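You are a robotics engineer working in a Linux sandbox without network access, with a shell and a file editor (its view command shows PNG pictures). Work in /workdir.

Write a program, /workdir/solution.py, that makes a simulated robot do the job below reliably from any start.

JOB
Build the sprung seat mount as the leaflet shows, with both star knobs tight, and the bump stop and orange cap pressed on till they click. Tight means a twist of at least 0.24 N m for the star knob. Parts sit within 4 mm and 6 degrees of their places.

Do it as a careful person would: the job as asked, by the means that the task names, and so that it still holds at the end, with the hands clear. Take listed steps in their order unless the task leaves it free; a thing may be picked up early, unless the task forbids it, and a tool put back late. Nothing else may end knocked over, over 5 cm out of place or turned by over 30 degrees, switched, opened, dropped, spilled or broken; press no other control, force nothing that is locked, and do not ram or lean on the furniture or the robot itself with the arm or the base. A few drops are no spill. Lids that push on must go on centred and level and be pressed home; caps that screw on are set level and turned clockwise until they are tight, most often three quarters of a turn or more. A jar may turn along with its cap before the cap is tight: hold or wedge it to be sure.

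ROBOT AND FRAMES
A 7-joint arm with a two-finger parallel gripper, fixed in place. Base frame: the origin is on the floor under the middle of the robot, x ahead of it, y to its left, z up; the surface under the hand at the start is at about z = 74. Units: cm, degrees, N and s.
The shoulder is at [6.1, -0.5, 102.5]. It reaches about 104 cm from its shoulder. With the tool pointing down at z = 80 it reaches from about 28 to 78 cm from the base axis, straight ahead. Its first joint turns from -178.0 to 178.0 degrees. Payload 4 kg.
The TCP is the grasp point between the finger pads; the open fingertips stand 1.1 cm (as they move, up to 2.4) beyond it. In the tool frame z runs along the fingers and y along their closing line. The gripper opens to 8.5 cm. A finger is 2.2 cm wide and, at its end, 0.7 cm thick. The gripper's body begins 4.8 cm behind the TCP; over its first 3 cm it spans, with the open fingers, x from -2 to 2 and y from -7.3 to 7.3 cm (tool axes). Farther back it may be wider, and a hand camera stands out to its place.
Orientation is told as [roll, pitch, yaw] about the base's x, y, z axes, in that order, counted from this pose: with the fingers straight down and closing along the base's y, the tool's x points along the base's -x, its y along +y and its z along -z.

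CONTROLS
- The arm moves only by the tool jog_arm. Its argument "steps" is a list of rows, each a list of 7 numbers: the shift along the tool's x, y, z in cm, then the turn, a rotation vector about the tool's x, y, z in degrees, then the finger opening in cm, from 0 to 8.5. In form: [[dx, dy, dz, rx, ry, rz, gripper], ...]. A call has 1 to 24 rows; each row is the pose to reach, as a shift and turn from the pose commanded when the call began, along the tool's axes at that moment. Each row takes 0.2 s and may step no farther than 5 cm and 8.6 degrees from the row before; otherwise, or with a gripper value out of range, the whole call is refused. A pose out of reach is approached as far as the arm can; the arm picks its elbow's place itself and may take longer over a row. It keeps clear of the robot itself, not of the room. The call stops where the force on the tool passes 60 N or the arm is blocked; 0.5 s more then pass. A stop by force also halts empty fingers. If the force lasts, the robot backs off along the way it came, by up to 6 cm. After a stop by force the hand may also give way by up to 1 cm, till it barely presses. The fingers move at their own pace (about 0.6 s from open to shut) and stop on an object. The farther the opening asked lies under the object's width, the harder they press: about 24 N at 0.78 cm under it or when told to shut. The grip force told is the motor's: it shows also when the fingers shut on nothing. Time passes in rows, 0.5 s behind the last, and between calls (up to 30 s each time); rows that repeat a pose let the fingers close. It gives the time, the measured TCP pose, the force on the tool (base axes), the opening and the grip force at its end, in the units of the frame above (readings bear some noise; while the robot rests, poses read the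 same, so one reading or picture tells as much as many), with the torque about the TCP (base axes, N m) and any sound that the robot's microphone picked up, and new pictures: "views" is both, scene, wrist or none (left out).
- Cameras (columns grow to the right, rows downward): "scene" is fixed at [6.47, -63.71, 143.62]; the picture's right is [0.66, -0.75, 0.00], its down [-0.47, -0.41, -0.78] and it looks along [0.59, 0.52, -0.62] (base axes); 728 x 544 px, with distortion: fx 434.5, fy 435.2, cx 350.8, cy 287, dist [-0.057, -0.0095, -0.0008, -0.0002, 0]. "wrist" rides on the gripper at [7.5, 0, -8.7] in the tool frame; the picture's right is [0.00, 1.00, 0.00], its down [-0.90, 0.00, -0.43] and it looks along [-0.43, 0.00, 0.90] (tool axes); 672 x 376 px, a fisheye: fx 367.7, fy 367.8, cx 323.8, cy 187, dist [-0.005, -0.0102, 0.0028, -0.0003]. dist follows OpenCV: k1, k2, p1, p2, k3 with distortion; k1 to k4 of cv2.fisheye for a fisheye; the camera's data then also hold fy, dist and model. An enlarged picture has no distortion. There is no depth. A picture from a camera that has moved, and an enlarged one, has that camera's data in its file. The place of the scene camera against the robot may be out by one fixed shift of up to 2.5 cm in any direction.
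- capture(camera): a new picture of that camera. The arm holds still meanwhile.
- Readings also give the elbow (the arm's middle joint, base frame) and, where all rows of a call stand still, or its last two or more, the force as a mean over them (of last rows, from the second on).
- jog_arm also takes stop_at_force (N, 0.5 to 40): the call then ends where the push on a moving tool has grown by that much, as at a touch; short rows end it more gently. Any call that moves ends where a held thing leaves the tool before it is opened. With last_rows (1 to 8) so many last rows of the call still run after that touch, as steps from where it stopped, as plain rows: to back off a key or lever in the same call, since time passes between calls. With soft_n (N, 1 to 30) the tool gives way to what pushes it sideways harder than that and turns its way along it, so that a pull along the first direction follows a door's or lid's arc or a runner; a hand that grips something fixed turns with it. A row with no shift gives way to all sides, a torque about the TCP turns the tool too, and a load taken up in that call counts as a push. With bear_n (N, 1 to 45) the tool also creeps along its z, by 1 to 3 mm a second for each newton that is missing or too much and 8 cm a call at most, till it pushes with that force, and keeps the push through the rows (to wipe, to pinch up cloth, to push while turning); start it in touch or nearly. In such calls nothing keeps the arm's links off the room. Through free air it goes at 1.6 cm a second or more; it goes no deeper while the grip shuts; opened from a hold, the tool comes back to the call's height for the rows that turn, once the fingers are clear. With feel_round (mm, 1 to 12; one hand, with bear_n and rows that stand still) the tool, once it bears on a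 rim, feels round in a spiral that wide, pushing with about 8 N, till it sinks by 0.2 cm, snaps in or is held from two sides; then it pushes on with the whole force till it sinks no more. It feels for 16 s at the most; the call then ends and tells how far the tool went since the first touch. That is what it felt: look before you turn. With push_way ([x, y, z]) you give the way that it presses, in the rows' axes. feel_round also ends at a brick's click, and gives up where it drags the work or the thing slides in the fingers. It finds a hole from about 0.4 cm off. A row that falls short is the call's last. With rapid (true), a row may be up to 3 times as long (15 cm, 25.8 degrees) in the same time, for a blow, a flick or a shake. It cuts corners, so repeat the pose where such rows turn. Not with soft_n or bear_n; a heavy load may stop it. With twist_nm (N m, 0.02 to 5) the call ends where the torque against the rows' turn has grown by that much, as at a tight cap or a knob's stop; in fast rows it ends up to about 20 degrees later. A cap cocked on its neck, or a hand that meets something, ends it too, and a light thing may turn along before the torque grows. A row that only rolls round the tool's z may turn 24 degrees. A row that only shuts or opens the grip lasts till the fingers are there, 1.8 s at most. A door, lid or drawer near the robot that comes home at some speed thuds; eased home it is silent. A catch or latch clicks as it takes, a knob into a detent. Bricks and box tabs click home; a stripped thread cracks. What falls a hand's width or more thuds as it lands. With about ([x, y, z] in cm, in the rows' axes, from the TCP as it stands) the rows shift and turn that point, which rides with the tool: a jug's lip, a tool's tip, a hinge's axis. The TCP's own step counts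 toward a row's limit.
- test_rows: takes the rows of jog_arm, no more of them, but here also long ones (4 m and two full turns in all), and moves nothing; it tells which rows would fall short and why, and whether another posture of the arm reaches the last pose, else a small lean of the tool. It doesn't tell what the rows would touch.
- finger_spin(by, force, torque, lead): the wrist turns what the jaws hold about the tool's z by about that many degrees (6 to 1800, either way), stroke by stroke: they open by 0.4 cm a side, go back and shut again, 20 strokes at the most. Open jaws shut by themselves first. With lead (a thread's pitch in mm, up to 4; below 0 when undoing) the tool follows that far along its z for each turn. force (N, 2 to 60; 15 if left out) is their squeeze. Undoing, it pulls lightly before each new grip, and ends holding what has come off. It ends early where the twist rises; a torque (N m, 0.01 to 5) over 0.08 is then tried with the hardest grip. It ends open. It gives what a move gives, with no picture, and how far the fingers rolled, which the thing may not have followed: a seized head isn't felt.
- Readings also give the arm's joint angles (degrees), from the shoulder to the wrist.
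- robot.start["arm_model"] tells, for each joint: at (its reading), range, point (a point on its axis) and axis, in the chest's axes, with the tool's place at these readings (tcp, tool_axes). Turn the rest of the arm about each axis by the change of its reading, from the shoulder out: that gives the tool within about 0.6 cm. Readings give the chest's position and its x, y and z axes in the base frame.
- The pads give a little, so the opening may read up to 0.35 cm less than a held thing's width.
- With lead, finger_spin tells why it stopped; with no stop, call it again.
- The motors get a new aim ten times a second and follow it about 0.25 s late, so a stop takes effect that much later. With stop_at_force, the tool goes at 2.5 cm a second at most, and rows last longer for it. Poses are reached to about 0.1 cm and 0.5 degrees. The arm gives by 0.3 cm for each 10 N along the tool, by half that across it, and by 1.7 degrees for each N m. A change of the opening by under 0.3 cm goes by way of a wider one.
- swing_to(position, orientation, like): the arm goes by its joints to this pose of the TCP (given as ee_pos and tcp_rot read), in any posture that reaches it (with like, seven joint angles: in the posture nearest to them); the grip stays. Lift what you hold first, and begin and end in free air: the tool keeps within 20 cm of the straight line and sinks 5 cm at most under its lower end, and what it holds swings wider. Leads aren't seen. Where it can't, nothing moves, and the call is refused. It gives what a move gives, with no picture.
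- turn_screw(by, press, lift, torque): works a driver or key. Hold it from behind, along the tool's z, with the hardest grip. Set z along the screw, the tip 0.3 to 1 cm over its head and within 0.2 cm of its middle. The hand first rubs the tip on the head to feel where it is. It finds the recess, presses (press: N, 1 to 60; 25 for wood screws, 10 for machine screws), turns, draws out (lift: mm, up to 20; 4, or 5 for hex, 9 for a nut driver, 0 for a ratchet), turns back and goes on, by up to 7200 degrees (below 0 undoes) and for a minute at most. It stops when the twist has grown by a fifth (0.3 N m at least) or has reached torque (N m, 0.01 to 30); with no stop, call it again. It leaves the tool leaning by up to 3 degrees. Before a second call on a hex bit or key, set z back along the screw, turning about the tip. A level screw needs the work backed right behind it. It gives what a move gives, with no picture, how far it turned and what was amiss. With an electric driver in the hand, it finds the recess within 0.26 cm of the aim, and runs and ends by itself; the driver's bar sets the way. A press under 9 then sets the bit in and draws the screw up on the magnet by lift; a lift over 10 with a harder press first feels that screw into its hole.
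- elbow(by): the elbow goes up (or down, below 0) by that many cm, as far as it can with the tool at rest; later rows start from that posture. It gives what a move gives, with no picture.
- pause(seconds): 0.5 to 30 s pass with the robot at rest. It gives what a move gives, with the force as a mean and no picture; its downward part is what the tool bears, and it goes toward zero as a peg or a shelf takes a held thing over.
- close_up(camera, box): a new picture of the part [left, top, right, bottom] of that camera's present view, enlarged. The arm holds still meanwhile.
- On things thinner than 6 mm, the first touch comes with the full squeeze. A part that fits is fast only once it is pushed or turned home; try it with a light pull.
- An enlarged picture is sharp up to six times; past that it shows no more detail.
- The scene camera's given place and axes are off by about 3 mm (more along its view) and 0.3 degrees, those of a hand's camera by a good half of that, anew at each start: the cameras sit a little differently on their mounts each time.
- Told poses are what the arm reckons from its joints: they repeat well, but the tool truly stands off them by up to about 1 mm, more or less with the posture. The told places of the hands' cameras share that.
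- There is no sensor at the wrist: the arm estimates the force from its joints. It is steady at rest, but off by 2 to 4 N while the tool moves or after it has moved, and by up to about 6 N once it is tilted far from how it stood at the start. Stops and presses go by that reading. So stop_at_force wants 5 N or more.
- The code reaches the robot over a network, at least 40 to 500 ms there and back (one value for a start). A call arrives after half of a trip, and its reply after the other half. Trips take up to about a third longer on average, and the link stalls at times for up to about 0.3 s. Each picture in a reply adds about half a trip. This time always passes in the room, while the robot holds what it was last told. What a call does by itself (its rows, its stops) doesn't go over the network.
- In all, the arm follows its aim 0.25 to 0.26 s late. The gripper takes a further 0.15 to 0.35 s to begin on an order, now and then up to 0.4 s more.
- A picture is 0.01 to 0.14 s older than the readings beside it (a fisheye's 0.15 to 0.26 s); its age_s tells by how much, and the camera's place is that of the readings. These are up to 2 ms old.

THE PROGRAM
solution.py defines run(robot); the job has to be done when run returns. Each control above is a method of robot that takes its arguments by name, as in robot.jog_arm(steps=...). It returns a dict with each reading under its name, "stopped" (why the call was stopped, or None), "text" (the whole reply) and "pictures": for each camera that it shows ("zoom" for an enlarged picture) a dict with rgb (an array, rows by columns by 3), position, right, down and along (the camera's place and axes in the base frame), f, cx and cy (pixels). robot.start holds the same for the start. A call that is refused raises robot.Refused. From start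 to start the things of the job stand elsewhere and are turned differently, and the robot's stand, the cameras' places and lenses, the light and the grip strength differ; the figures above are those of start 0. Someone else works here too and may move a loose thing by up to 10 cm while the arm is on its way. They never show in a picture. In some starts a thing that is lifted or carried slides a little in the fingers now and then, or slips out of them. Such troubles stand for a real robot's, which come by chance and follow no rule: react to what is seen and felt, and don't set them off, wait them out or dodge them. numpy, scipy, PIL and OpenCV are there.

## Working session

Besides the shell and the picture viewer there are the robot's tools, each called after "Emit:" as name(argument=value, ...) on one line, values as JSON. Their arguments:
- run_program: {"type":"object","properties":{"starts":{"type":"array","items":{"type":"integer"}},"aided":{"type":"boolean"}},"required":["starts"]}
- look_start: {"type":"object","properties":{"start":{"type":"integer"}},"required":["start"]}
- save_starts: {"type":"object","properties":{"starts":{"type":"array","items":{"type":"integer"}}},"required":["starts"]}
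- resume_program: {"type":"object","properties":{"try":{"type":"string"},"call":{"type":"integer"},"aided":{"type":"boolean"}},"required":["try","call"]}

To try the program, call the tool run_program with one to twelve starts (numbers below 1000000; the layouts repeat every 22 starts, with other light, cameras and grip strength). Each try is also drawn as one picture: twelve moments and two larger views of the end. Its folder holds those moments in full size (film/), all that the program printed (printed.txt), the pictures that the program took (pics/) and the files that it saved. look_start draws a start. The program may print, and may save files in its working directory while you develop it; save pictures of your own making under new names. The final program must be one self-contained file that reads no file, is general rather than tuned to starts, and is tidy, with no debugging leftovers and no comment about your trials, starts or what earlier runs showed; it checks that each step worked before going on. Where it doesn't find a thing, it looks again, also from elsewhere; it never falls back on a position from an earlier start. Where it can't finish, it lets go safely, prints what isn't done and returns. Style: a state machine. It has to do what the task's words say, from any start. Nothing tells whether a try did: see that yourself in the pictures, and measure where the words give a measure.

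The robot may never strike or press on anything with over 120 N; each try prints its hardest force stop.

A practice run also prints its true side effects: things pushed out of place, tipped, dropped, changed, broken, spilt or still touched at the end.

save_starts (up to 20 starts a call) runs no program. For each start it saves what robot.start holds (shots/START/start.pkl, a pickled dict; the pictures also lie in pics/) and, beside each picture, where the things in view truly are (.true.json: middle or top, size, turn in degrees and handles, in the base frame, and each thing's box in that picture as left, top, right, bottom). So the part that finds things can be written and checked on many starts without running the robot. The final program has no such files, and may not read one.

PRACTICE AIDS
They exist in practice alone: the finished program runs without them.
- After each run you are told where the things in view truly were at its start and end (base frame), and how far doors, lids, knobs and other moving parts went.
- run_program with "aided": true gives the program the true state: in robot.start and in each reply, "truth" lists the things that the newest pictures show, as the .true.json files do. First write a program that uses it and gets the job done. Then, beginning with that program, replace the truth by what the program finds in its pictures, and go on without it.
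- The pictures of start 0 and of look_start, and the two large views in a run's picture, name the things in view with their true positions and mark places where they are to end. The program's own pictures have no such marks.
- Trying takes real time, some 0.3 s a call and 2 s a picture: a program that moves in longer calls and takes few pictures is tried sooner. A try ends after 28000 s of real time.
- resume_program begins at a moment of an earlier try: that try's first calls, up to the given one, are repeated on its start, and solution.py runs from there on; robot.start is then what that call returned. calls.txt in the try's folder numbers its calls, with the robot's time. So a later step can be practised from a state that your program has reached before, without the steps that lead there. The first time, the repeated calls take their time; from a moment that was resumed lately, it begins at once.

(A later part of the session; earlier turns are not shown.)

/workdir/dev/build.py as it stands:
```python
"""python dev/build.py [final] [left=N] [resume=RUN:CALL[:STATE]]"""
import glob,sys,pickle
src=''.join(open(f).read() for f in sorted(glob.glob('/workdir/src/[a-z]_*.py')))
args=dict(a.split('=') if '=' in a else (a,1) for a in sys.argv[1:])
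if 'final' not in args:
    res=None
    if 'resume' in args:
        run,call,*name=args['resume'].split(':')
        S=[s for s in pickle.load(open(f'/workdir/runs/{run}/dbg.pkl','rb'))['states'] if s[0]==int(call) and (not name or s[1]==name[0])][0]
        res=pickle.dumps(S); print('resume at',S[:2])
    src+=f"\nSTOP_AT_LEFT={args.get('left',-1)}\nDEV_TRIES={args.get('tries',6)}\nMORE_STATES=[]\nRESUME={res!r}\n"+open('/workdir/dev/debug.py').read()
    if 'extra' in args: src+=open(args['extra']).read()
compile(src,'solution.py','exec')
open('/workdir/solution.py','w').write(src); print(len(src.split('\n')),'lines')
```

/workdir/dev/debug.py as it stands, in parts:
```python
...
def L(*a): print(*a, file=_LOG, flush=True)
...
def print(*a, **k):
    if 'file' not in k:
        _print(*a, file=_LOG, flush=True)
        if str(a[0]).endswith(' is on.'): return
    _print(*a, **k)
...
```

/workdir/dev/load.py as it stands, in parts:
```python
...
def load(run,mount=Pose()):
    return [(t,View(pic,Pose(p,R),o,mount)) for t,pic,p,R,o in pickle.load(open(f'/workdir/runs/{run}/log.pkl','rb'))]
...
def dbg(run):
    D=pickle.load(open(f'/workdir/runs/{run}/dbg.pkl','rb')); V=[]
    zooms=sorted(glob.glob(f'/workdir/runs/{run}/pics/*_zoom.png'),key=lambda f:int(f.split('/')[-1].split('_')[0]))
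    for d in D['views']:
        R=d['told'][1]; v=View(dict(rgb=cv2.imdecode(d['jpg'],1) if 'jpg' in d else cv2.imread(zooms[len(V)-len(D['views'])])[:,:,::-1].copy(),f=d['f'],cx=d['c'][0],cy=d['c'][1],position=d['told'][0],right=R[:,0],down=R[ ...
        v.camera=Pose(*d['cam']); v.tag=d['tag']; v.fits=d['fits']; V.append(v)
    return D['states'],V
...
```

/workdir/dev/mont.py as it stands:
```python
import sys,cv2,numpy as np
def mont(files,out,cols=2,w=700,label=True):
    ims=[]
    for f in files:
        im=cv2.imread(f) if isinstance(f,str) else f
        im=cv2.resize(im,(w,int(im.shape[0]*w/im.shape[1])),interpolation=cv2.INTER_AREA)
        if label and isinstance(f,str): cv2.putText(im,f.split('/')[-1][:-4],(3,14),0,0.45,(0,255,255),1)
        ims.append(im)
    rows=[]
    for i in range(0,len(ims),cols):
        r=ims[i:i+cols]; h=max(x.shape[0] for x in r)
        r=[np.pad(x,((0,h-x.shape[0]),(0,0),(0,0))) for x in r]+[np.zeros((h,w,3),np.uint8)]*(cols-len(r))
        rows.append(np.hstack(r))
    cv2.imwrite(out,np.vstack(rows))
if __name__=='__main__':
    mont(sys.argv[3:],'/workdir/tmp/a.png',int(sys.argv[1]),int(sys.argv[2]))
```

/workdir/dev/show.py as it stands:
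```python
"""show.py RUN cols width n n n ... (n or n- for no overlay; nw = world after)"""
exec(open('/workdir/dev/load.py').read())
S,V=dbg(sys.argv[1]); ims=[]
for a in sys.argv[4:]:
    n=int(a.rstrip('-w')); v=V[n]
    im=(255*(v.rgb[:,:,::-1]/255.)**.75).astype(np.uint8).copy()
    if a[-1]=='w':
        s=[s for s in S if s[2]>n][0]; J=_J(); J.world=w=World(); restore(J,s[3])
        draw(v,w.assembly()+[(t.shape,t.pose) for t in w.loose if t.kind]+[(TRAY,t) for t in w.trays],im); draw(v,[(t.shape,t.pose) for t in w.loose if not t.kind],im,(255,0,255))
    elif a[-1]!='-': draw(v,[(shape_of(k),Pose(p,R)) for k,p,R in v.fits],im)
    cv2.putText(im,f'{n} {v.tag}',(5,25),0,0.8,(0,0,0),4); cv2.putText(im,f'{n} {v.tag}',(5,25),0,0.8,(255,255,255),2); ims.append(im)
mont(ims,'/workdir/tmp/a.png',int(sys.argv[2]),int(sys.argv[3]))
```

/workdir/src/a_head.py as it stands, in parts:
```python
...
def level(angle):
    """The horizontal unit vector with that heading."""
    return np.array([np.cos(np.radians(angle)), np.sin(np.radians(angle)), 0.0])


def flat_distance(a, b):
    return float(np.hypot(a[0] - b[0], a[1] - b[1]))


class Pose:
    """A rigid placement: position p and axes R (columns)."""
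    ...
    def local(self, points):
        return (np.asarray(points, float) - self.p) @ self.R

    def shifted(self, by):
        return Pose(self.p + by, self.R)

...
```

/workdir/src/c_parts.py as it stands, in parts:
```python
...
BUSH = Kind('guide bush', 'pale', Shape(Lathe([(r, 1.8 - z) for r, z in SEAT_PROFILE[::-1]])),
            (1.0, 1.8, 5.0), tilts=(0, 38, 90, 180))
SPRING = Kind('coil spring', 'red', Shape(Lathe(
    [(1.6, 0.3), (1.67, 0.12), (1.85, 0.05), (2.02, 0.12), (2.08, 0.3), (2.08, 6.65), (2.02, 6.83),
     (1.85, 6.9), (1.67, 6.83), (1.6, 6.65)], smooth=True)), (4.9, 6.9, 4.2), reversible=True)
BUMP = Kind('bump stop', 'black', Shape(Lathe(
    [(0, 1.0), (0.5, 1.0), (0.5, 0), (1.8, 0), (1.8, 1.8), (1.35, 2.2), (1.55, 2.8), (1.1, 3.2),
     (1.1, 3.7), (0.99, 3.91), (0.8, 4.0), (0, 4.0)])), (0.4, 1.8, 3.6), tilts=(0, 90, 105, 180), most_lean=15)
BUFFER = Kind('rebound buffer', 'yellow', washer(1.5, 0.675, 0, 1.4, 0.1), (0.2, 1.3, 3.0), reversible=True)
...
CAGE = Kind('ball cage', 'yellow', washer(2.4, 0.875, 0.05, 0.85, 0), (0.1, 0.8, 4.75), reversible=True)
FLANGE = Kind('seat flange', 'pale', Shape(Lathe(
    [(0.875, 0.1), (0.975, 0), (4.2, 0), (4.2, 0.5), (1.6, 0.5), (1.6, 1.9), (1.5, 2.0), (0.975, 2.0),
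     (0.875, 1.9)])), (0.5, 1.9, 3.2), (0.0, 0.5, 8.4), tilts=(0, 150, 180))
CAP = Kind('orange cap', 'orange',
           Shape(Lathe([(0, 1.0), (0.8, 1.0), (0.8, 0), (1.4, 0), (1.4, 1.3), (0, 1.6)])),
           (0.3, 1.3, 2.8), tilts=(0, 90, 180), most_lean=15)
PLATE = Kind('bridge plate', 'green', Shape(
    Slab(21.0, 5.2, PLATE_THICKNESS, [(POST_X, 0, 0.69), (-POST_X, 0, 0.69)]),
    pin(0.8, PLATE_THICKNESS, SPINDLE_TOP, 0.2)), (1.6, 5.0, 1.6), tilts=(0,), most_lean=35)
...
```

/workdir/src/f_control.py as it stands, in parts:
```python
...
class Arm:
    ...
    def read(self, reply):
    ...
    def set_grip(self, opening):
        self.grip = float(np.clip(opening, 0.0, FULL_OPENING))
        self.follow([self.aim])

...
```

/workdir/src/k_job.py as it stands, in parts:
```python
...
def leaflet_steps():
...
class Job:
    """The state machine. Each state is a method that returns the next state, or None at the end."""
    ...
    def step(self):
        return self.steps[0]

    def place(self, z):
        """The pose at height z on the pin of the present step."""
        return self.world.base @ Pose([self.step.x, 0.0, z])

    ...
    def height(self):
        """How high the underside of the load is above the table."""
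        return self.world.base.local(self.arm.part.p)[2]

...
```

```bash
cd /workdir; cat > dev/sabotage5.py <<'E'

# ---- DEV: first attempts are mis-aimed; the plate is let fall beside the posts once
_rng = np.random.default_rng()
_done = set()
def _once(*key):
    if key in _done: return False
    _done.add(key); print(f'#{_CALLS[0]} SPOIL', *key); return True
_tool_at = Job.tool_at
def _bad_tool_at(self, z):
    tool = _tool_at(self, z)
    if self.step.kind in (BUSH, BUFFER, FLANGE, CAGE, SPRING, CAP, BUMP) and _once('aim', self.step.kind.name):
        return tool.shifted(level(_rng.uniform(0, 360)) * {SPRING: 1.5, CAP: 0.6, BUMP: 0.6}.get(self.step.kind, 1.0))
    return tool
Job.tool_at = _bad_tool_at
_insert = Job.insert
def _bad_insert(self):
    if self.step.kind is PLATE and _once('drop plate'):
        self.arm.load = None; self.arm.set_grip(self.arm.opening + 0.6)
        return self.after_loss
    return _insert(self)
Job.insert = _bad_insert
_seated = Job.seated
def _log_seated(self, z):
    r = _seated(self, z); p = self.arm.part
    L(f'   seated {self.step.kind.name} {r} tilt {p.tilt:.1f} high {self.height() - z:.2f} off {flat_distance(p.p, self.place(z).p):.2f}'); return r
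Job.seated = _log_seated
E
python dev/build.py tries=12 extra=dev/sabotage5.py
```

```text
2458 lines
```

Emit:
run_program(starts=[55,58,71,79])

```text
start 55: the program ran to its end; ended at 533 s after 246 calls; force stops 0; side effects: none; picture: runs/031_start55/film.png
truly, at the start (base frame, cm): mount base middle [53.7, 33.5, 80.1], turned -41.0 degrees; spring seat middle [33.7, 41.1, 75.3], turned -132.0 degrees; coil spring middle [32.2, 65.2, 77.9], turned 26.0 degrees; guide bush middle [57.3, 50.5, 74.9], turned -81.0 degrees; rebound buffer middle [44.7, 14.7, 74.7], turned 122.0 degrees; spring seat middle [21.0, 48.5, 75.3], turned -149.0 degrees; coil spring middle [17.2, 66.0, 77.5], turned 165.0 degrees; guide bush middle [30.3, 55.3, 75.3], turned -153.0 degrees; rebound buffer middle [57.0, 15.9, 74.7], turned 180.0 degrees; bridge plate middle [46.0, 24.8, 78.0], turned -45.0 degrees; bearing race middle [67.5, 38.9, 74.4], turned -153.0 degrees; ball cage middle [93.3, 2.2, 74.4], turned -64.0 degrees; seat flange middle [68.6, 16.6, 75.4], turned -126.0 degrees; star knob middle [76.8, -9.7, 75.4], turned 132.0 degrees; star knob middle [88.0, 28.4, 75.4], turned 37.0 degrees; bump stop middle [38.8, 51.7, 76.4], turned -27.0 degrees
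truly, at the end (base frame, cm): mount base middle [53.3, 33.4, 80.1], turned -41.0 degrees; spring seat middle [47.3, 38.7, 75.7], turned -149.0 degrees; coil spring middle [32.2, 65.2, 77.9], turned 26.0 degrees; guide bush middle [57.3, 50.5, 74.9], turned -81.0 degrees; rebound buffer middle [44.7, 14.7, 74.7], turned 122.0 degrees; spring seat middle [59.4, 28.3, 75.7], turned 175.0 degrees; coil spring middle [17.2, 66.0, 77.5], turned 165.0 degrees; guide bush middle [30.3, 55.3, 75.3], turned -153.0 degrees; rebound buffer middle [57.0, 15.9, 74.7], turned 180.0 degrees; bridge plate middle [46.0, 24.8, 78.0], turned -45.0 degrees; bearing race middle [67.5, 38.9, 74.4], turned -153.0 degrees; ball cage middle [93.3, 2.2, 74.4], turned -64.0 degrees; seat flange middle [68.6, 16.6, 75.4], turned -126.0 degrees; star knob middle [76.8, -9.7, 75.4], turned 132.0 degrees; star knob middle [88.0, 28.4, 75.4], turned 37.0 degrees; bump stop middle [27.9, 45.0, 76.4], turned -20.0 degrees
#87 SPOIL aim bump stop
#108 press_home bump stop
#139 search bump stop
#153 survey bump stop
#169 search bump stop
#185 survey bump stop
#201 search bump stop
#213 survey bump stop
#241 set_down bump stop
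DEV ABORT bump stop
calls 246 pics 79 t 533 real 651 cpu 96 MB 372

start 58: the program ran to its end; ended at 1192 s after 529 calls; force stops 0; side effects: sm cage is still touched; picture: runs/031_start58/film.png
truly, at the start (base frame, cm): mount base middle [43.5, 35.7, 80.1], turned -42.0 degrees; spring seat middle [20.8, 53.5, 75.3], turned 144.0 degrees; coil spring middle [13.1, 57.4, 77.9], turned 48.0 degrees; guide bush middle [27.1, 35.8, 74.9], turned 15.0 degrees; rebound buffer middle [59.6, 36.5, 74.7], turned -41.0 degrees; spring seat middle [6.1, 50.9, 75.3], turned 105.0 degrees; coil spring middle [22.4, 29.4, 77.5], turned -29.0 degrees; guide bush middle [9.3, 68.5, 74.9], turned 16.0 degrees; rebound buffer middle [63.5, 1.2, 75.1], turned 58.0 degrees; bridge plate middle [37.6, 23.1, 78.0], turned -36.0 degrees; bearing race middle [73.7, 25.5, 74.4], turned 26.0 degrees; ball cage middle [36.0, 14.0, 74.4], turned -143.0 degrees; seat flange middle [56.8, 19.1, 75.4], turned 138.0 degrees; star knob middle [44.9, 0.0, 75.4], turned 2.0 degrees; star knob middle [62.2, -10.2, 75.4], turned 90.0 degrees; bump stop middle [44.9, 50.9, 76.0], turned -102.0 degrees
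truly, at the end (base frame, cm): mount base middle [43.4, 35.7, 80.1], turned -42.0 degrees; spring seat middle [49.3, 30.2, 75.7], turned 104.0 degrees; coil spring middle [49.3, 30.2, 79.1], turned -2.0 degrees; guide bush middle [37.5, 41.0, 82.5], turned 5.0 degrees; rebound buffer middle [37.6, 41.1, 84.7], turned -15.0 degrees; spring seat middle [37.5, 41.0, 75.7], turned 60.0 degrees; coil spring middle [37.5, 40.9, 79.1], turned -34.0 degrees; rebound buffer middle [49.4, 30.2, 84.6], turned 94.0 degrees; bridge plate middle [43.5, 35.7, 86.0], turned -42.0 degrees; bearing race middle [43.5, 35.7, 84.4], turned 14.0 degrees; ball cage middle [44.2, 35.6, 92.7], turned -128.0 degrees; seat flange middle [56.8, 19.1, 75.4], turned 138.0 degrees; star knob middle [37.5, 41.1, 86.8], turned -177.0 degrees; star knob middle [49.3, 30.3, 86.7], turned -75.0 degrees; bump stop middle [43.4, 35.7, 76.9], turned -142.0 degrees; pivot cap middle [75.4, -4.2, 74.8], turned 6.0 degrees
#87 SPOIL aim bump stop
#102 STOP stopped in row 2: it sank and bears again, or is held from two sides; the commanded pose is now the measured o
#122 SPOIL aim coil spring
#130 STOP stopped in row 2: it sank and bears again, or is held from two sides; the commanded pose is now the measured o
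#178 SPOIL aim guide bush
#183 STOP stopped in row 2: it sank and bears again, or is held from two sides; the commanded pose is now the measured o
#231 SPOIL drop plate
#277 SPOIL aim rebound buffer
#285 back_out rebound buffer
#287 carry_again rebound buffer
#394 STOP it turns too hard, or the strokes slip, at about 0.58 N m
#439 SPOIL aim ball cage
#446 STOP stopped in row 2: it sank and bears again, or is held from two sides; the commanded pose is now the measured o
#450 back_out ball cage
#452 carry_again ball cage
#457 back_out ball cage
#459 carry_again ball cage
#464 back_out ball cage
#466 carry_again ball cage
#471 back_out ball cage
#473 carry_again ball cage
#478 back_out ball cage
#480 carry_again ball cage
#485 back_out ball cage
#487 carry_again ball cage
#492 back_out ball cage
#494 carry_again ball cage
#499 back_out ball cage
#501 carry_again ball cage
#506 back_out ball cage
#508 carry_again ball cage
#513 back_out ball cage
#515 carry_again ball cage
#520 back_out ball cage
#522 carry_again ball cage
#527 back_out ball cage
#529 carry_again ball cage
DEV ABORT ball cage
calls 529 pics 152 t 1192 real 1957 cpu 68 MB 402

start 71: the program ran to its end; ended at 446 s after 273 calls; force stops 0; side effects: none; picture: runs/031_start71/film.png
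truly, at the start (base frame, cm): mount base middle [49.8, -2.4, 80.1], turned -91.0 degrees; spring seat middle [54.3, 42.7, 75.3], turned 100.0 degrees; coil spring middle [63.1, 6.6, 77.5], turned -163.0 degrees; guide bush middle [46.2, 43.8, 75.3], turned 177.0 degrees; rebound buffer middle [51.0, -33.6, 75.1], turned 10.0 degrees; spring seat middle [28.4, 28.7, 74.9], turned 81.0 degrees; coil spring middle [34.9, 41.4, 77.9], turned 74.0 degrees; guide bush middle [61.3, 19.3, 75.1], turned 153.0 degrees; rebound buffer middle [41.0, -23.7, 75.1], turned 71.0 degrees; bridge plate middle [32.0, -8.2, 78.0], turned -67.0 degrees; bearing race middle [60.7, -11.5, 74.4], turned -157.0 degrees; ball cage middle [58.3, -39.1, 74.8], turned 21.0 degrees; seat flange middle [53.5, -24.5, 75.4], turned -90.0 degrees; star knob middle [49.5, -40.7, 75.8], turned -156.0 degrees; star knob middle [46.3, -52.6, 75.4], turned -10.0 degrees; bump stop middle [39.2, 12.5, 76.0], turned 170.0 degrees
truly, at the end (base frame, cm): mount base middle [49.8, -2.3, 80.1], turned -91.0 degrees; spring seat middle [49.7, -10.3, 75.7], turned 43.0 degrees; coil spring middle [49.7, -10.2, 79.1], turned 174.0 degrees; guide bush middle [49.9, 5.7, 82.5], turned 135.0 degrees; rebound buffer middle [51.0, -33.6, 75.1], turned 10.0 degrees; spring seat middle [49.9, 5.7, 75.7], turned 35.0 degrees; coil spring middle [49.9, 5.9, 79.1], turned 34.0 degrees; guide bush middle [49.7, -10.3, 82.5], turned 117.0 degrees; rebound buffer middle [41.0, -23.7, 75.1], turned 71.0 degrees; bridge plate middle [43.2, -2.5, 77.2], turned -91.0 degrees; bearing race middle [60.7, -11.5, 74.4], turned -157.0 degrees; ball cage middle [58.3, -39.1, 74.8], turned 21.0 degrees; seat flange middle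 [53.5, -24.5, 75.4], turned -90.0 degrees; star knob middle [49.5, -40.7, 75.8], turned -156.0 degrees; star knob middle [46.3, -52.6, 75.4], turned -10.0 degrees; bump stop middle [49.7, -2.3, 76.8], turned 167.0 degrees
#88 SPOIL aim bump stop
#119 STOP stopped in row 3: the held thing left the tool; the commanded pose is now the measured one
The coil spring slipped out of the fingers.
#140 SPOIL aim coil spring
#148 STOP stopped in row 2: it sank and bears again, or is held from two sides; the commanded pose is now the measured o
#196 SPOIL aim guide bush
#201 STOP stopped in row 2: it sank and bears again, or is held from two sides; the commanded pose is now the measured o
#249 SPOIL drop plate
#270 set_down bridge plate
Not done: bridge plate, rebound buffer, rebound buffer, star knob, star knob, bearing race, ball cage, seat flange, orange cap
calls 273 pics 81 t 446 real 616 cpu 43 MB 350

start 79: the program ran to its end; ended at 1591 s after 645 calls; force stops 0; side effects: none; picture: runs/031_start79/film.png
truly, at the start (base frame, cm): mount base middle [49.3, 32.1, 80.1], turned -40.0 degrees; spring seat middle [32.1, 73.1, 74.9], turned 46.0 degrees; coil spring middle [23.1, 55.9, 77.9], turned -114.0 degrees; guide bush middle [29.4, 51.5, 75.3], turned 5.0 degrees; rebound buffer middle [79.0, 2.1, 74.7], turned 153.0 degrees; spring seat middle [19.4, 45.6, 75.3], turned 18.0 degrees; coil spring middle [22.8, 75.8, 77.5], turned 13.0 degrees; guide bush middle [47.9, 48.8, 74.9], turned -41.0 degrees; rebound buffer middle [63.2, 7.9, 75.1], turned -20.0 degrees; bridge plate middle [47.1, 13.1, 78.0], turned 141.0 degrees; bearing race middle [80.4, 13.9, 74.8], turned 59.0 degrees; ball cage middle [77.2, -7.2, 74.4], turned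 76.0 degrees; seat flange middle [69.4, 17.3, 75.4], turned -134.0 degrees; star knob middle [59.2, 3.0, 75.8], turned 55.0 degrees; star knob middle [68.4, 1.5, 75.8], turned -151.0 degrees; bump stop middle [56.4, 49.6, 76.0], turned -109.0 degrees
truly, at the end (base frame, cm): mount base middle [49.1, 31.8, 80.1], turned -40.0 degrees; spring seat middle [55.2, 26.7, 75.7], turned 7.0 degrees; coil spring middle [43.0, 37.1, 79.1], turned -136.0 degrees; guide bush middle [43.0, 37.0, 82.5], turned -18.0 degrees; rebound buffer middle [55.2, 26.6, 84.7], turned 155.0 degrees; spring seat middle [43.0, 37.0, 75.7], turned -9.0 degrees; coil spring middle [55.3, 26.6, 79.1], turned -46.0 degrees; guide bush middle [55.2, 26.6, 82.5], turned -63.0 degrees; rebound buffer middle [43.0, 36.9, 84.6], turned 21.0 degrees; bridge plate middle [49.2, 31.9, 86.0], turned 140.0 degrees; bearing race middle [49.2, 31.9, 84.4], turned 70.0 degrees; seat flange middle [49.1, 31.8, 86.7], turned -110.0 degrees; star knob middle [43.1, 37.0, 86.7], turned -95.0 degrees; star knob middle [55.2, 26.6, 86.8], turned 126.0 degrees; bump stop middle [49.1, 31.8, 76.8], turned -179.0 degrees; pivot cap middle [49.2, 31.9, 88.6], turned -157.0 degrees
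#87 SPOIL aim bump stop
#107 press_home bump stop
The bump stop slipped out of the fingers.
#177 set_down bump stop
#194 set_down bump stop
#239 SPOIL aim coil spring
#248 STOP stopped in row 2: it sank and bears again, or is held from two sides; the commanded pose is now the measured o
#295 SPOIL aim guide bush
#305 back_out guide bush
#307 carry_again guide bush
#360 SPOIL drop plate
#406 SPOIL aim rebound buffer
#411 STOP stopped in row 2: it sank and bears again, or is held from two sides; the commanded pose is now the measured o
#558 SPOIL aim ball cage
#565 back_out ball cage
#567 carry_again ball cage
#596 SPOIL aim seat flange
#625 SPOIL aim orange cap
The seat mount is built.
calls 645 pics 179 t 1591 real 2577 cpu 82 MB 353
```

```bash
cd /workdir; f() { grep -v "cpu\|^   [-+] \|picture" | cut -c1-160; }; awk '/SPOIL aim bump/,/== verify/' runs/031_start55/log.txt | f | head -36; echo ....; awk '/== carry #436|== carry #43[0-9]/,/== carry_again #466/' runs/031_start58/log.txt | f | head -72
```

```text
#87 SPOIL aim bump stop
   #88 t180 insert<_bad_insert p[53.16 33.89 91.02] F[ 1.5 -0.9 -1.2] op3.6 g24 q3 -50 q7 51
   #89 t186 feel_to<insert p[53.22 33.84 78.99] F[ 0.1 -0.7 -1.7] op3.6 g23 q3 -46 q7 46
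   #90 t188 feel_to<sink p[53.23 33.86 78.59] F[ 1.1 -1.3 -2.8] op3.6 g24 q3 -45 q7 46 touch
   #91 t190 feel_to<sink p[53.25 33.87 78.59] F[ 0.5 -1.6 -1. ] op3.6 g23 q3 -45 q7 46 touch
== press_on #91 bump stop try 1
   #92 t192 press<press_on p[53.25 33.87 78.58] F[-0.5 -2.7  2.2] op3.6 g24 q3 -45 q7 46
   #93 t193 press<press_on p[53.26 33.88 78.58] F[-1.3 -3.7  5.3] op3.6 g24 q3 -45 q7 46
   #94 t195 press<press_on p[53.26 33.91 78.56] F[-2.  -4.3  8. ] op3.6 g25 q3 -45 q7 46
   #95 t196 press<press_on p[53.28 33.98 78.46] F[-0.6 -3.2  9.2] op3.6 g24 q3 -45 q7 46
   #96 t198 press<press_on p[53.3  34.11 78.19] F[-1.8 -1.4  8.4] op3.6 g24 q3 -45 q7 46
   #97 t199 press<press_on p[53.34 34.11 78.08] F[ 0.9 -0.2  8.4] op3.6 g24 q3 -45 q7 46
   #98 t201 press<press_on p[53.36 34.09 78.06] F[ 0.8 -1.1 11.8] op3.6 g24 q3 -45 q7 46
   #99 t202 press<press_on p[53.39 34.1  78.07] F[-1.9 -2.6 15.7] op3.6 g24 q3 -45 q7 46
   #100 t204 press<press_on p[53.43 34.1  78.04] F[-3.  -4.  18.4] op3.56 g25 q3 -45 q7 46
   #101 t205 ease_off<press_on p[53.43 34.08 78.04] F[ 1.6 -0.5  7.2] op3.56 g24 q3 -45 q7 46
   #102 t206 ease_off<press_on p[53.39 34.05 78.05] F[2.7 0.6 2.6] op3.56 g24 q3 -45 q7 46
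   #103 t208 ease_off<press_on p[53.38 34.01 78.07] F[2.5 1.  0.8] op3.56 g23 q3 -45 q7 47
   #104 t219 feel_round<press_on p[52.59 34.64 78.04] F[ 3.3 -1.1  6.6] op3.56 g24 q3 -44 q7 46 the tool went since the first touch: [-0.79, 0.63, -0.02]
   #105 t221 ease_off<feel_round p[52.58 34.68 78.03] F[ 0.4 -3.2  4.1] op3.56 g24 q3 -44 q7 45
   #106 t222 ease_off<feel_round p[52.54 34.7  78.04] F[ 3.1 -2.5  1.7] op3.56 g24 q3 -44 q7 45
== release #106 bump stop try 1
   #107 t224 set_grip<let_go p[52.46 34.69 77.92] F[ 2.1 -2.   0.8] op4.8 g0 q3 -44 q7 45
   #108 t225 rise<release p[52.48 34.73 90.25] F[-0.3 -0.2 -1.5] op4.8 g0 q3 -47 q7 50
== press_home #108 bump stop try 1
#108 press_home bump stop
   #109 t228 travel<press_home p[53.68 33.58 90.24] F[ 1.2 -1.1 -1.5] op0.0 g13 q3 -46 q7 47
   #110 t232 feel_to<press_home p[53.7  33.56 82.36] F[ 1.9 -1.1 -0.4] op0.0 g12 q3 -44 q7 44
   #111 t235 feel_to<press_home p[53.74 33.59 81.13] F[ 1.5 -0.8  2.2] op0.0 g14 q3 -43 q7 44
   #112 t236 press<press_home p[53.79 33.63 81.1 ] F[ 1.8 -1.9  4.6] op0.0 g14 q3 -43 q7 44
   #113 t238 press<press_home p[53.91 33.69 81.08] F[ 1.2 -1.   7.6] op0.0 g13 q3 -43 q7 44
   #114 t239 press<press_home p[53.93 33.71 81.06] F[ 1.7 -1.6 10.6] op0.0 g13 q3 -43 q7 44
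   #115 t241 press<press_home p[53.99 33.73 81.03] F[ 2.1 -0.2 11.7] op0.0 g13 q3 -43 q7 44
   #116 t242 press<press_home p[53.98 33.75 81.01] F[ 2.6  0.8 14.3] op0.0 g13 q3 -43 q7 44
   #117 t244 press<press_home p[54.07 33.83 80.96] F[ 2.4 -0.4 16.2] op0.0 g13 q3 -43 q7 44
   #118 t245 press<press_home p[54.17 33.84 80.93] F[ 2.1  0.4 20. ] op0.0 g12 q3 -43 q7 44
....
== carry #436 ball cage try 1
   plan_mounting [240, np.float64(0.0)]
   #437 t1076 travel<carry p[39.79 35.94 92.92] F[-0.6 -0.  -1.4] op4.8 g36 q3 -2 q7 -49
   fit_base [43.48 35.8  74.05] 138.16 sup 0.94 framed 0.93 seen 0.18 ev 147
   fit_load ball cage at[-0.03  0.02  2.27] axis[-0.    0.01 -1.  ] sup 0.79 agr 0.79 seen 1.00 ev 97
== insert #439 ball cage try 1
#439 SPOIL aim ball cage
   #440 t1078 insert<_bad_insert p[42.56 35.69 92.82] F[-0.6  0.3 -2.4] op4.8 g36 q3 -2 q7 -46
   #441 t1080 feel_to<insert p[42.58 35.68 91.47] F[-0.3  1.4 -1.2] op4.8 g36 q3 -2 q7 -46
   #442 t1082 feel_to<sink p[42.55 35.7  90.77] F[-0.6 -0.1 -1.1] op4.8 g35 q3 -2 q7 -46 touch
   #443 t1083 feel_to<sink p[42.63 35.77 90.75] F[-1.8 -1.5  6.4] op4.8 g36 q3 -2 q7 -46
   #444 t1085 feel_to<sink p[42.54 35.78 89.32] F[-1.6  0.  -1.1] op4.65 g32 q3 -2 q7 -46 touch
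   #445 t1086 feel_to<sink p[42.55 35.79 89.24] F[ 0.3  1.  -1.1] op4.65 g32 q3 -2 q7 -46 touch
   #446 t1093 feel_round<insert p[42.1  35.57 88.57] F[-3.   0.2  6.4] op4.65 g32 q3 -2 q7 -46 the tool went since the first touch: [-0.44, -0.23, -0.64] stoppe
#446 STOP stopped in row 2: it sank and bears again, or is held from two sides; the commanded pose is now the measured o
   #447 t1094 ease_off<feel_round p[42.1  35.58 88.86] F[-0.3  0.2 -0.7] op4.65 g31 q3 -2 q7 -46
   #448 t1096 feel_to<sink p[42.09 35.56 88.58] F[-0.6 -0.7  1.4] op4.65 g32 q3 -2 q7 -46 touch
   #449 t1098 feel_to<sink p[42.09 35.56 88.58] F[-0.6 -0.6  0.3] op4.65 g31 q3 -2 q7 -46 touch
   fit_load ball cage at[-0.46 -0.01  1.78] axis[-0.37  0.01 -0.93] sup 0.55 agr 0.60 seen 0.95 ev 62
   seated ball cage False tilt 21.3 high 1.95 off 1.87
== back_out #450 ball cage try 1
#450 back_out ball cage
   #451 t1100 feel_to<back_out p[42.06 35.54 90.58] F[-0.8  0.  -1.7] op4.65 g32 q3 -2 q7 -46
   #452 t1101 rise<back_out p[42.08 35.6  93.27] F[-0.4 -0.4 -2. ] op4.65 g32 q3 -2 q7 -46
== carry_again #452 ball cage try 1
#452 carry_again ball cage
== carry #452 ball cage try 2
   plan_mounting [240, np.float64(0.8999999999999999)]
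   #453 t1103 travel<carry p[40.83 35.85 93.09] F[-0.1 -0.6  0.3] op4.65 g32 q3 -6 q7 -39
   fit_base [43.52 35.76 74.  ] 138.17 sup 0.92 framed 0.90 seen 0.09 ev 72
   fit_load ball cage at[-0.51  0.    1.81] axis[-0.37  0.01 -0.93] sup 0.42 agr 0.61 seen 0.96 ev 48
== insert #455 ball cage try 2
   #456 t1105 insert<_bad_insert p[44.64 35.78 93.08] F[-0.2 -0.8  0.7] op4.65 g32 q3 -5 q7 -38
   #457 t1107 feel_to<insert p[44.7  35.77 92.02] F[-0.3 -0.3  1.2] op4.65 g32 q3 -5 q7 -37 touch
== back_out #457 ball cage try 2
#457 back_out ball cage
   #458 t1108 feel_to<back_out p[44.66 35.78 94.03] F[ 0.2 -0.3 -0.2] op4.65 g31 q3 -5 q7 -38
   #459 t1109 rise<back_out p[44.67 35.78 94.01] F[1.  0.  1.1] op4.65 g31 q3 -6 q7 -38
== carry_again #459 ball cage try 2
#459 carry_again ball cage
== carry #459 ball cage try 3
   plan_mounting [240, np.float64(0.8999999999999999)]
   #460 t1111 travel<carry p[41.01 35.81 93.08] F[-1.  -0.7 -0.2] op4.65 g31 q3 -6 q7 -39
   fit_base [43.52 35.75 74.  ] 138.18 sup 0.95 framed 0.88 seen 0.14 ev 92
   fit_load ball cage at[-0.47 -0.    1.79] axis[-0.37  0.   -0.93] sup 0.41 agr 0.65 seen 0.95 ev 45
== insert #462 ball cage try 3
   #463 t1113 insert<_bad_insert p[44.61 35.74 93.02] F[-1.1 -1.4 -0.2] op4.65 g31 q3 -6 q7 -37
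   #464 t1115 feel_to<insert p[44.64 35.65 92.  ] F[-0.3 -1.7  0.6] op4.65 g32 q3 -6 q7 -36 touch
== back_out #464 ball cage try 3
#464 back_out ball cage
   #465 t1116 feel_to<back_out p[44.71 35.75 94.04] F[-1.  -1.  -1.2] op4.65 g32 q3 -6 q7 -37
   #466 t1117 rise<back_out p[44.69 35.74 93.99] F[-0.1 -1.  -0.4] op4.65 g32 q3 -6 q7 -37
== carry_again #466 ball cage try 3
```

```bash
cd /workdir; f() { grep -v "cpu\|^   [-+] \|picture" | cut -c1-160; }; awk '/SPOIL drop plate/,/Not done/' runs/031_start71/log.txt | f | grep -v "#[0-9]* t[0-9]" | head -30; grep -h "   seated" runs/031_*/log.txt | awk '{print $2,$3,$4,$6,$8,$10}' | tr '\n' ';'
```

```text
#249 SPOIL drop plate
== after_loss #250 bridge plate try 1
   fit_base [49.76 -2.39 74.07] 89.32 sup 0.66 framed 1.00 seen 0.63 ev 224
   fit_base [49.76 -2.39 74.06] 89.32 sup 0.67 framed 1.00 seen 0.63 ev 223
== choose #255 bridge plate try 1
== find #255 bridge plate try 2
   fit_base [49.76 -2.36 74.08] 89.31 sup 0.64 framed 1.00 seen 0.58 ev 214
   fit_base [49.76 -2.36 74.08] 89.31 sup 0.64 framed 1.00 seen 0.58 ev 214
   plan_grasp bridge plate [43.5 -2.2 77.4] t18 s1.69 d21 -> [ -3.41  37.14  78.96   0.51 -11.67   3.12] op 3.4 w 1.6 cost 0.34
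== approach #258 bridge plate try 2
== close_on #261 bridge plate try 2
== lift #264 bridge plate try 2
   fit_load bridge plate at[-0.73 -0.09  4.1 ] axis[ 0.29  0.01 -0.96] sup 0.43 agr 0.53 seen 0.83 ev 57
== carry #267 bridge plate try 2
   plan_mounting [0, np.float64(0.0)]
   fit_base [49.72 -2.39 74.07] 89.33 sup 0.74 framed 1.00 seen 0.51 ev 232
   fit_load bridge plate at[-0.72 -0.04  4.15] axis[ 0.17 -0.01 -0.99] sup 0.39 agr 0.39 seen 0.84 ev 30
== set_down #270 bridge plate try 2
#270 set_down bridge plate
== give_up #270 bridge plate try 2
Not done: bridge plate, rebound buffer, rebound buffer, star knob, star knob, bearing race, ball cage, seat flange, orange cap
spring seat True 0.2 -0.10 0.07;spring seat True 0.3 -0.01 0.02;spring seat True 0.2 -0.08 0.03;spring seat True 0.3 -0.14 0.06;coil spring True 1.7 -0.03 0.31;coil spring True 0.3 0.19 0.04;guide bush True 0.2 0.03 0.05;guide bush True 0.3 0.13 0.04;bridge plate True 0.5 0.02 0.03;rebound buffer True 0.4 0.09 0.02;rebound buffer True 0.2 0.15 0.07;bearing race True 0.2 0.08 0.02;ball cage False 21.3 1.95 1.87;spring seat True 0.3 -0.08 0.05;spring seat True 0.1 -0.03 0.02;coil spring True 3.5 0.28 0.16;coil spring True 0.0 -0.09 0.10;guide bush True 0.1 0.16 0.10;guide bush True 0.1 0.11 0.07;spring seat True 0.2 -0.04 0.05;spring seat True 0.4 -0.02 0.07;coil spring True 5.4 -0.04 0.25;coil spring True 0.4 0.08 0.18;guide bush False 0.1 4.63 1.08;guide bush True 0.3 0.02 0.05;guide bush True 0.1 -0.00 0.03;bridge plate True 0.2 -0.04 0.08;rebound buffer True 0.2 -0.03 0.10;rebound buffer True 0.3 0.04 0.06;bearing race True 0.3 0.03 0.08;ball cage True 0.6 -0.04 0.11;seat flange True 0.3 0.03 0.02;
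```

```bash
cd /workdir; a=$(grep "picture.*#452\|picture.*#455 \|picture.*#450 " runs/031_start58/log.txt | awk '{print $2}' | tail -2 | tr '\n' ' '); b=$(grep "picture.*#267 \|picture.*#270 \|picture.*#261 " runs/031_start71/log.txt | awk '{print $2}' | tr '\n' ' '); echo $a / $b; python dev/show.py 031_start58 3 450 $a; cp tmp/a.png tmp/b1.png;  python dev/show.py 031_start71 3 450 $b; python -c "
import cv2,numpy as np
A,B=cv2.imread('/workdir/tmp/b1.png'),cv2.imread('/workdir/tmp/a.png'); A=np.pad(A,((0,0),(0,B.shape[1]-A.shape[1]),(0,0)))
cv2.imwrite('/workdir/tmp/a.png',np.vstack([A,B]))"
```

```text
129 131 / 77 78 80
```

View /workdir/tmp/a.png

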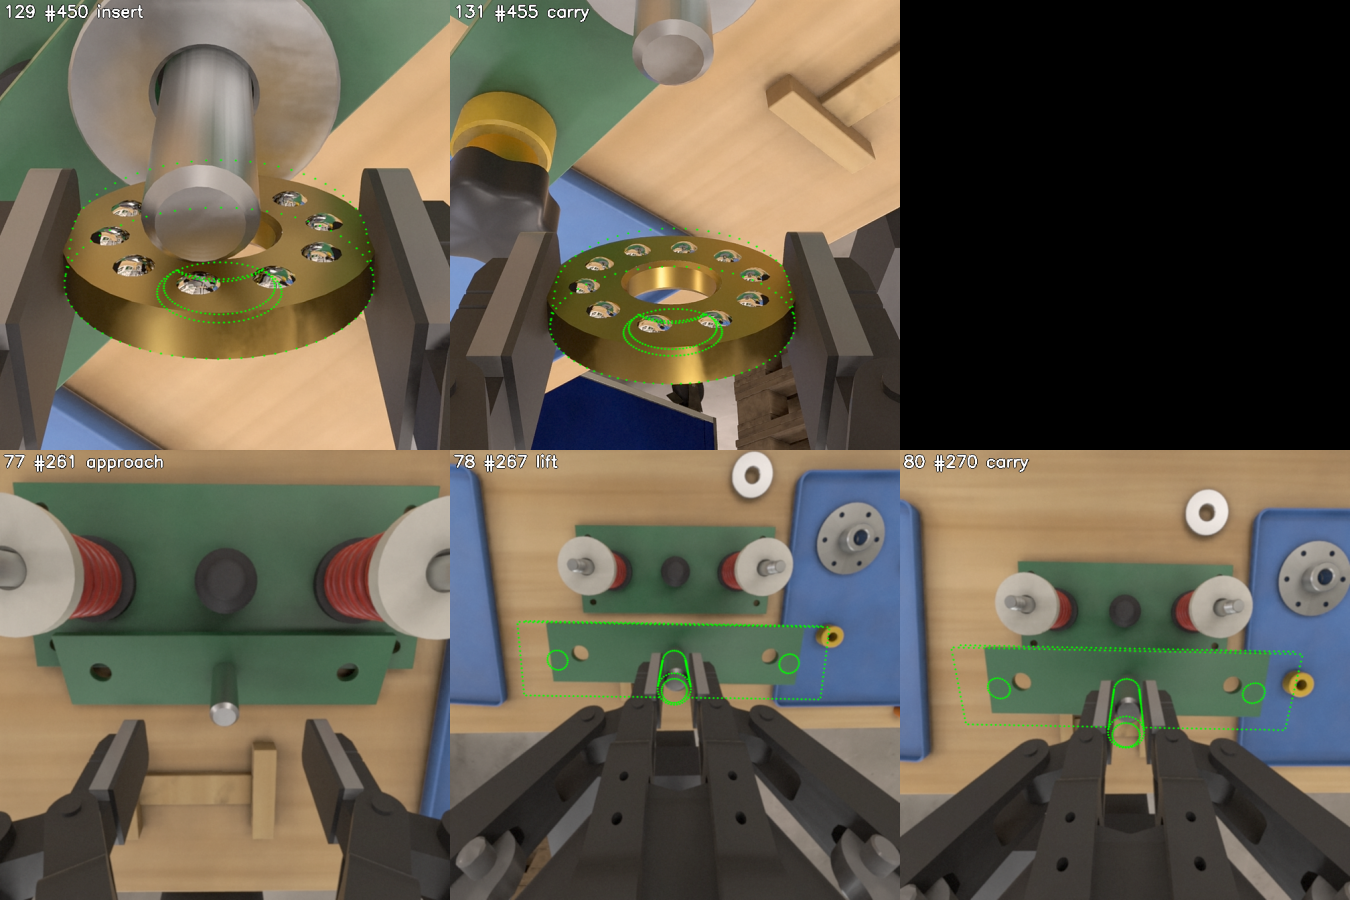

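```bash
cd /workdir; cat > tmp/t3.py <<'E'
exec(open('/workdir/dev/load.py').read())
import collections,re
steps=leaflet_steps(); R=collections.defaultdict(list)
for run in sorted(glob.glob('/workdir/runs/02[347]_*'))+sorted(glob.glob('/workdir/runs/031_*')):
    S=pickle.load(open(run+'/dbg.pkl','rb'))['states']; log=open(run+'/log.txt').read()
    for a in S:
        if a[1] in('press_on','screw_on'):
            d=a[3]; st=steps[len(steps)-d['left']]; base=Pose(*d['base'])
            m=[x for x in re.finditer(r'#(\d+) t\d+ \S+ p\[([^\]]*)\]',log) if int(x[1])<=a[0]][-1]
            tool=Pose(np.array(m[2].split(),float),d['aim'][1]); q=base.local((tool@Pose(*d['load'][1])).p)
            R[st.kind.name,'031' in run].append(round(float(st.mouth-q[2]),2))
for k,v in R.items(): print(k,sorted(v))
E
python tmp/t3.py; grep -c "feel_round<press_on" runs/02[347]_*/log.txt | tr '\n' ' ' | sed 's/runs.//g; s/.log.txt//g'
```

```text
('bump stop', False) [0.86, 0.89, 0.89, 0.9, 0.91, 0.91, 0.91, 0.92, 0.92, 0.92, 0.92, 0.92, 0.93, 0.93, 0.93, 0.94, 0.95, 0.95, 0.96, 0.97]
('star knob', False) [0.02, 0.05, 0.06, 0.07, 0.08, 0.09, 0.1, 0.1, 0.12, 0.12, 0.12, 0.12, 0.13, 0.14, 0.14, 0.14, 0.14, 0.15, 0.15, 0.15, 0.16, 0.16, 0.16, 0.16, 0.17, 0.17, 0.18, 0.18, 0.18, 0.18, 0.18, 0.18, 0.18, 0.19, 0.21, 0.22, 0.22, 0.22, 0.25, 0.43]
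('orange cap', False) [0.58, 0.65, 0.66, 0.67, 0.68, 0.68, 0.69, 0.7, 0.71, 0.72, 0.72, 0.76, 0.76, 0.76, 0.77, 0.79, 0.82, 0.82, 0.84, 0.87]
('bump stop', True) [-0.11, -0.11, -0.05, -0.03, 0.91]
('star knob', True) [0.08, 0.09, 0.16, 0.17]
('orange cap', True) [0.07]
023_start0:0 023_start1:0 023_start15:0 023_start2:0 023_start3:0 023_start7:0 024_start10:0 024_start12:0 024_start17:0 024_start4:0 024_start6:0 024_start8:0 024_start9:0 027_start27:0 027_start33:0 027_start35:0 027_start36:0 027_start38:0 027_start40:0 027_start41:0 
```

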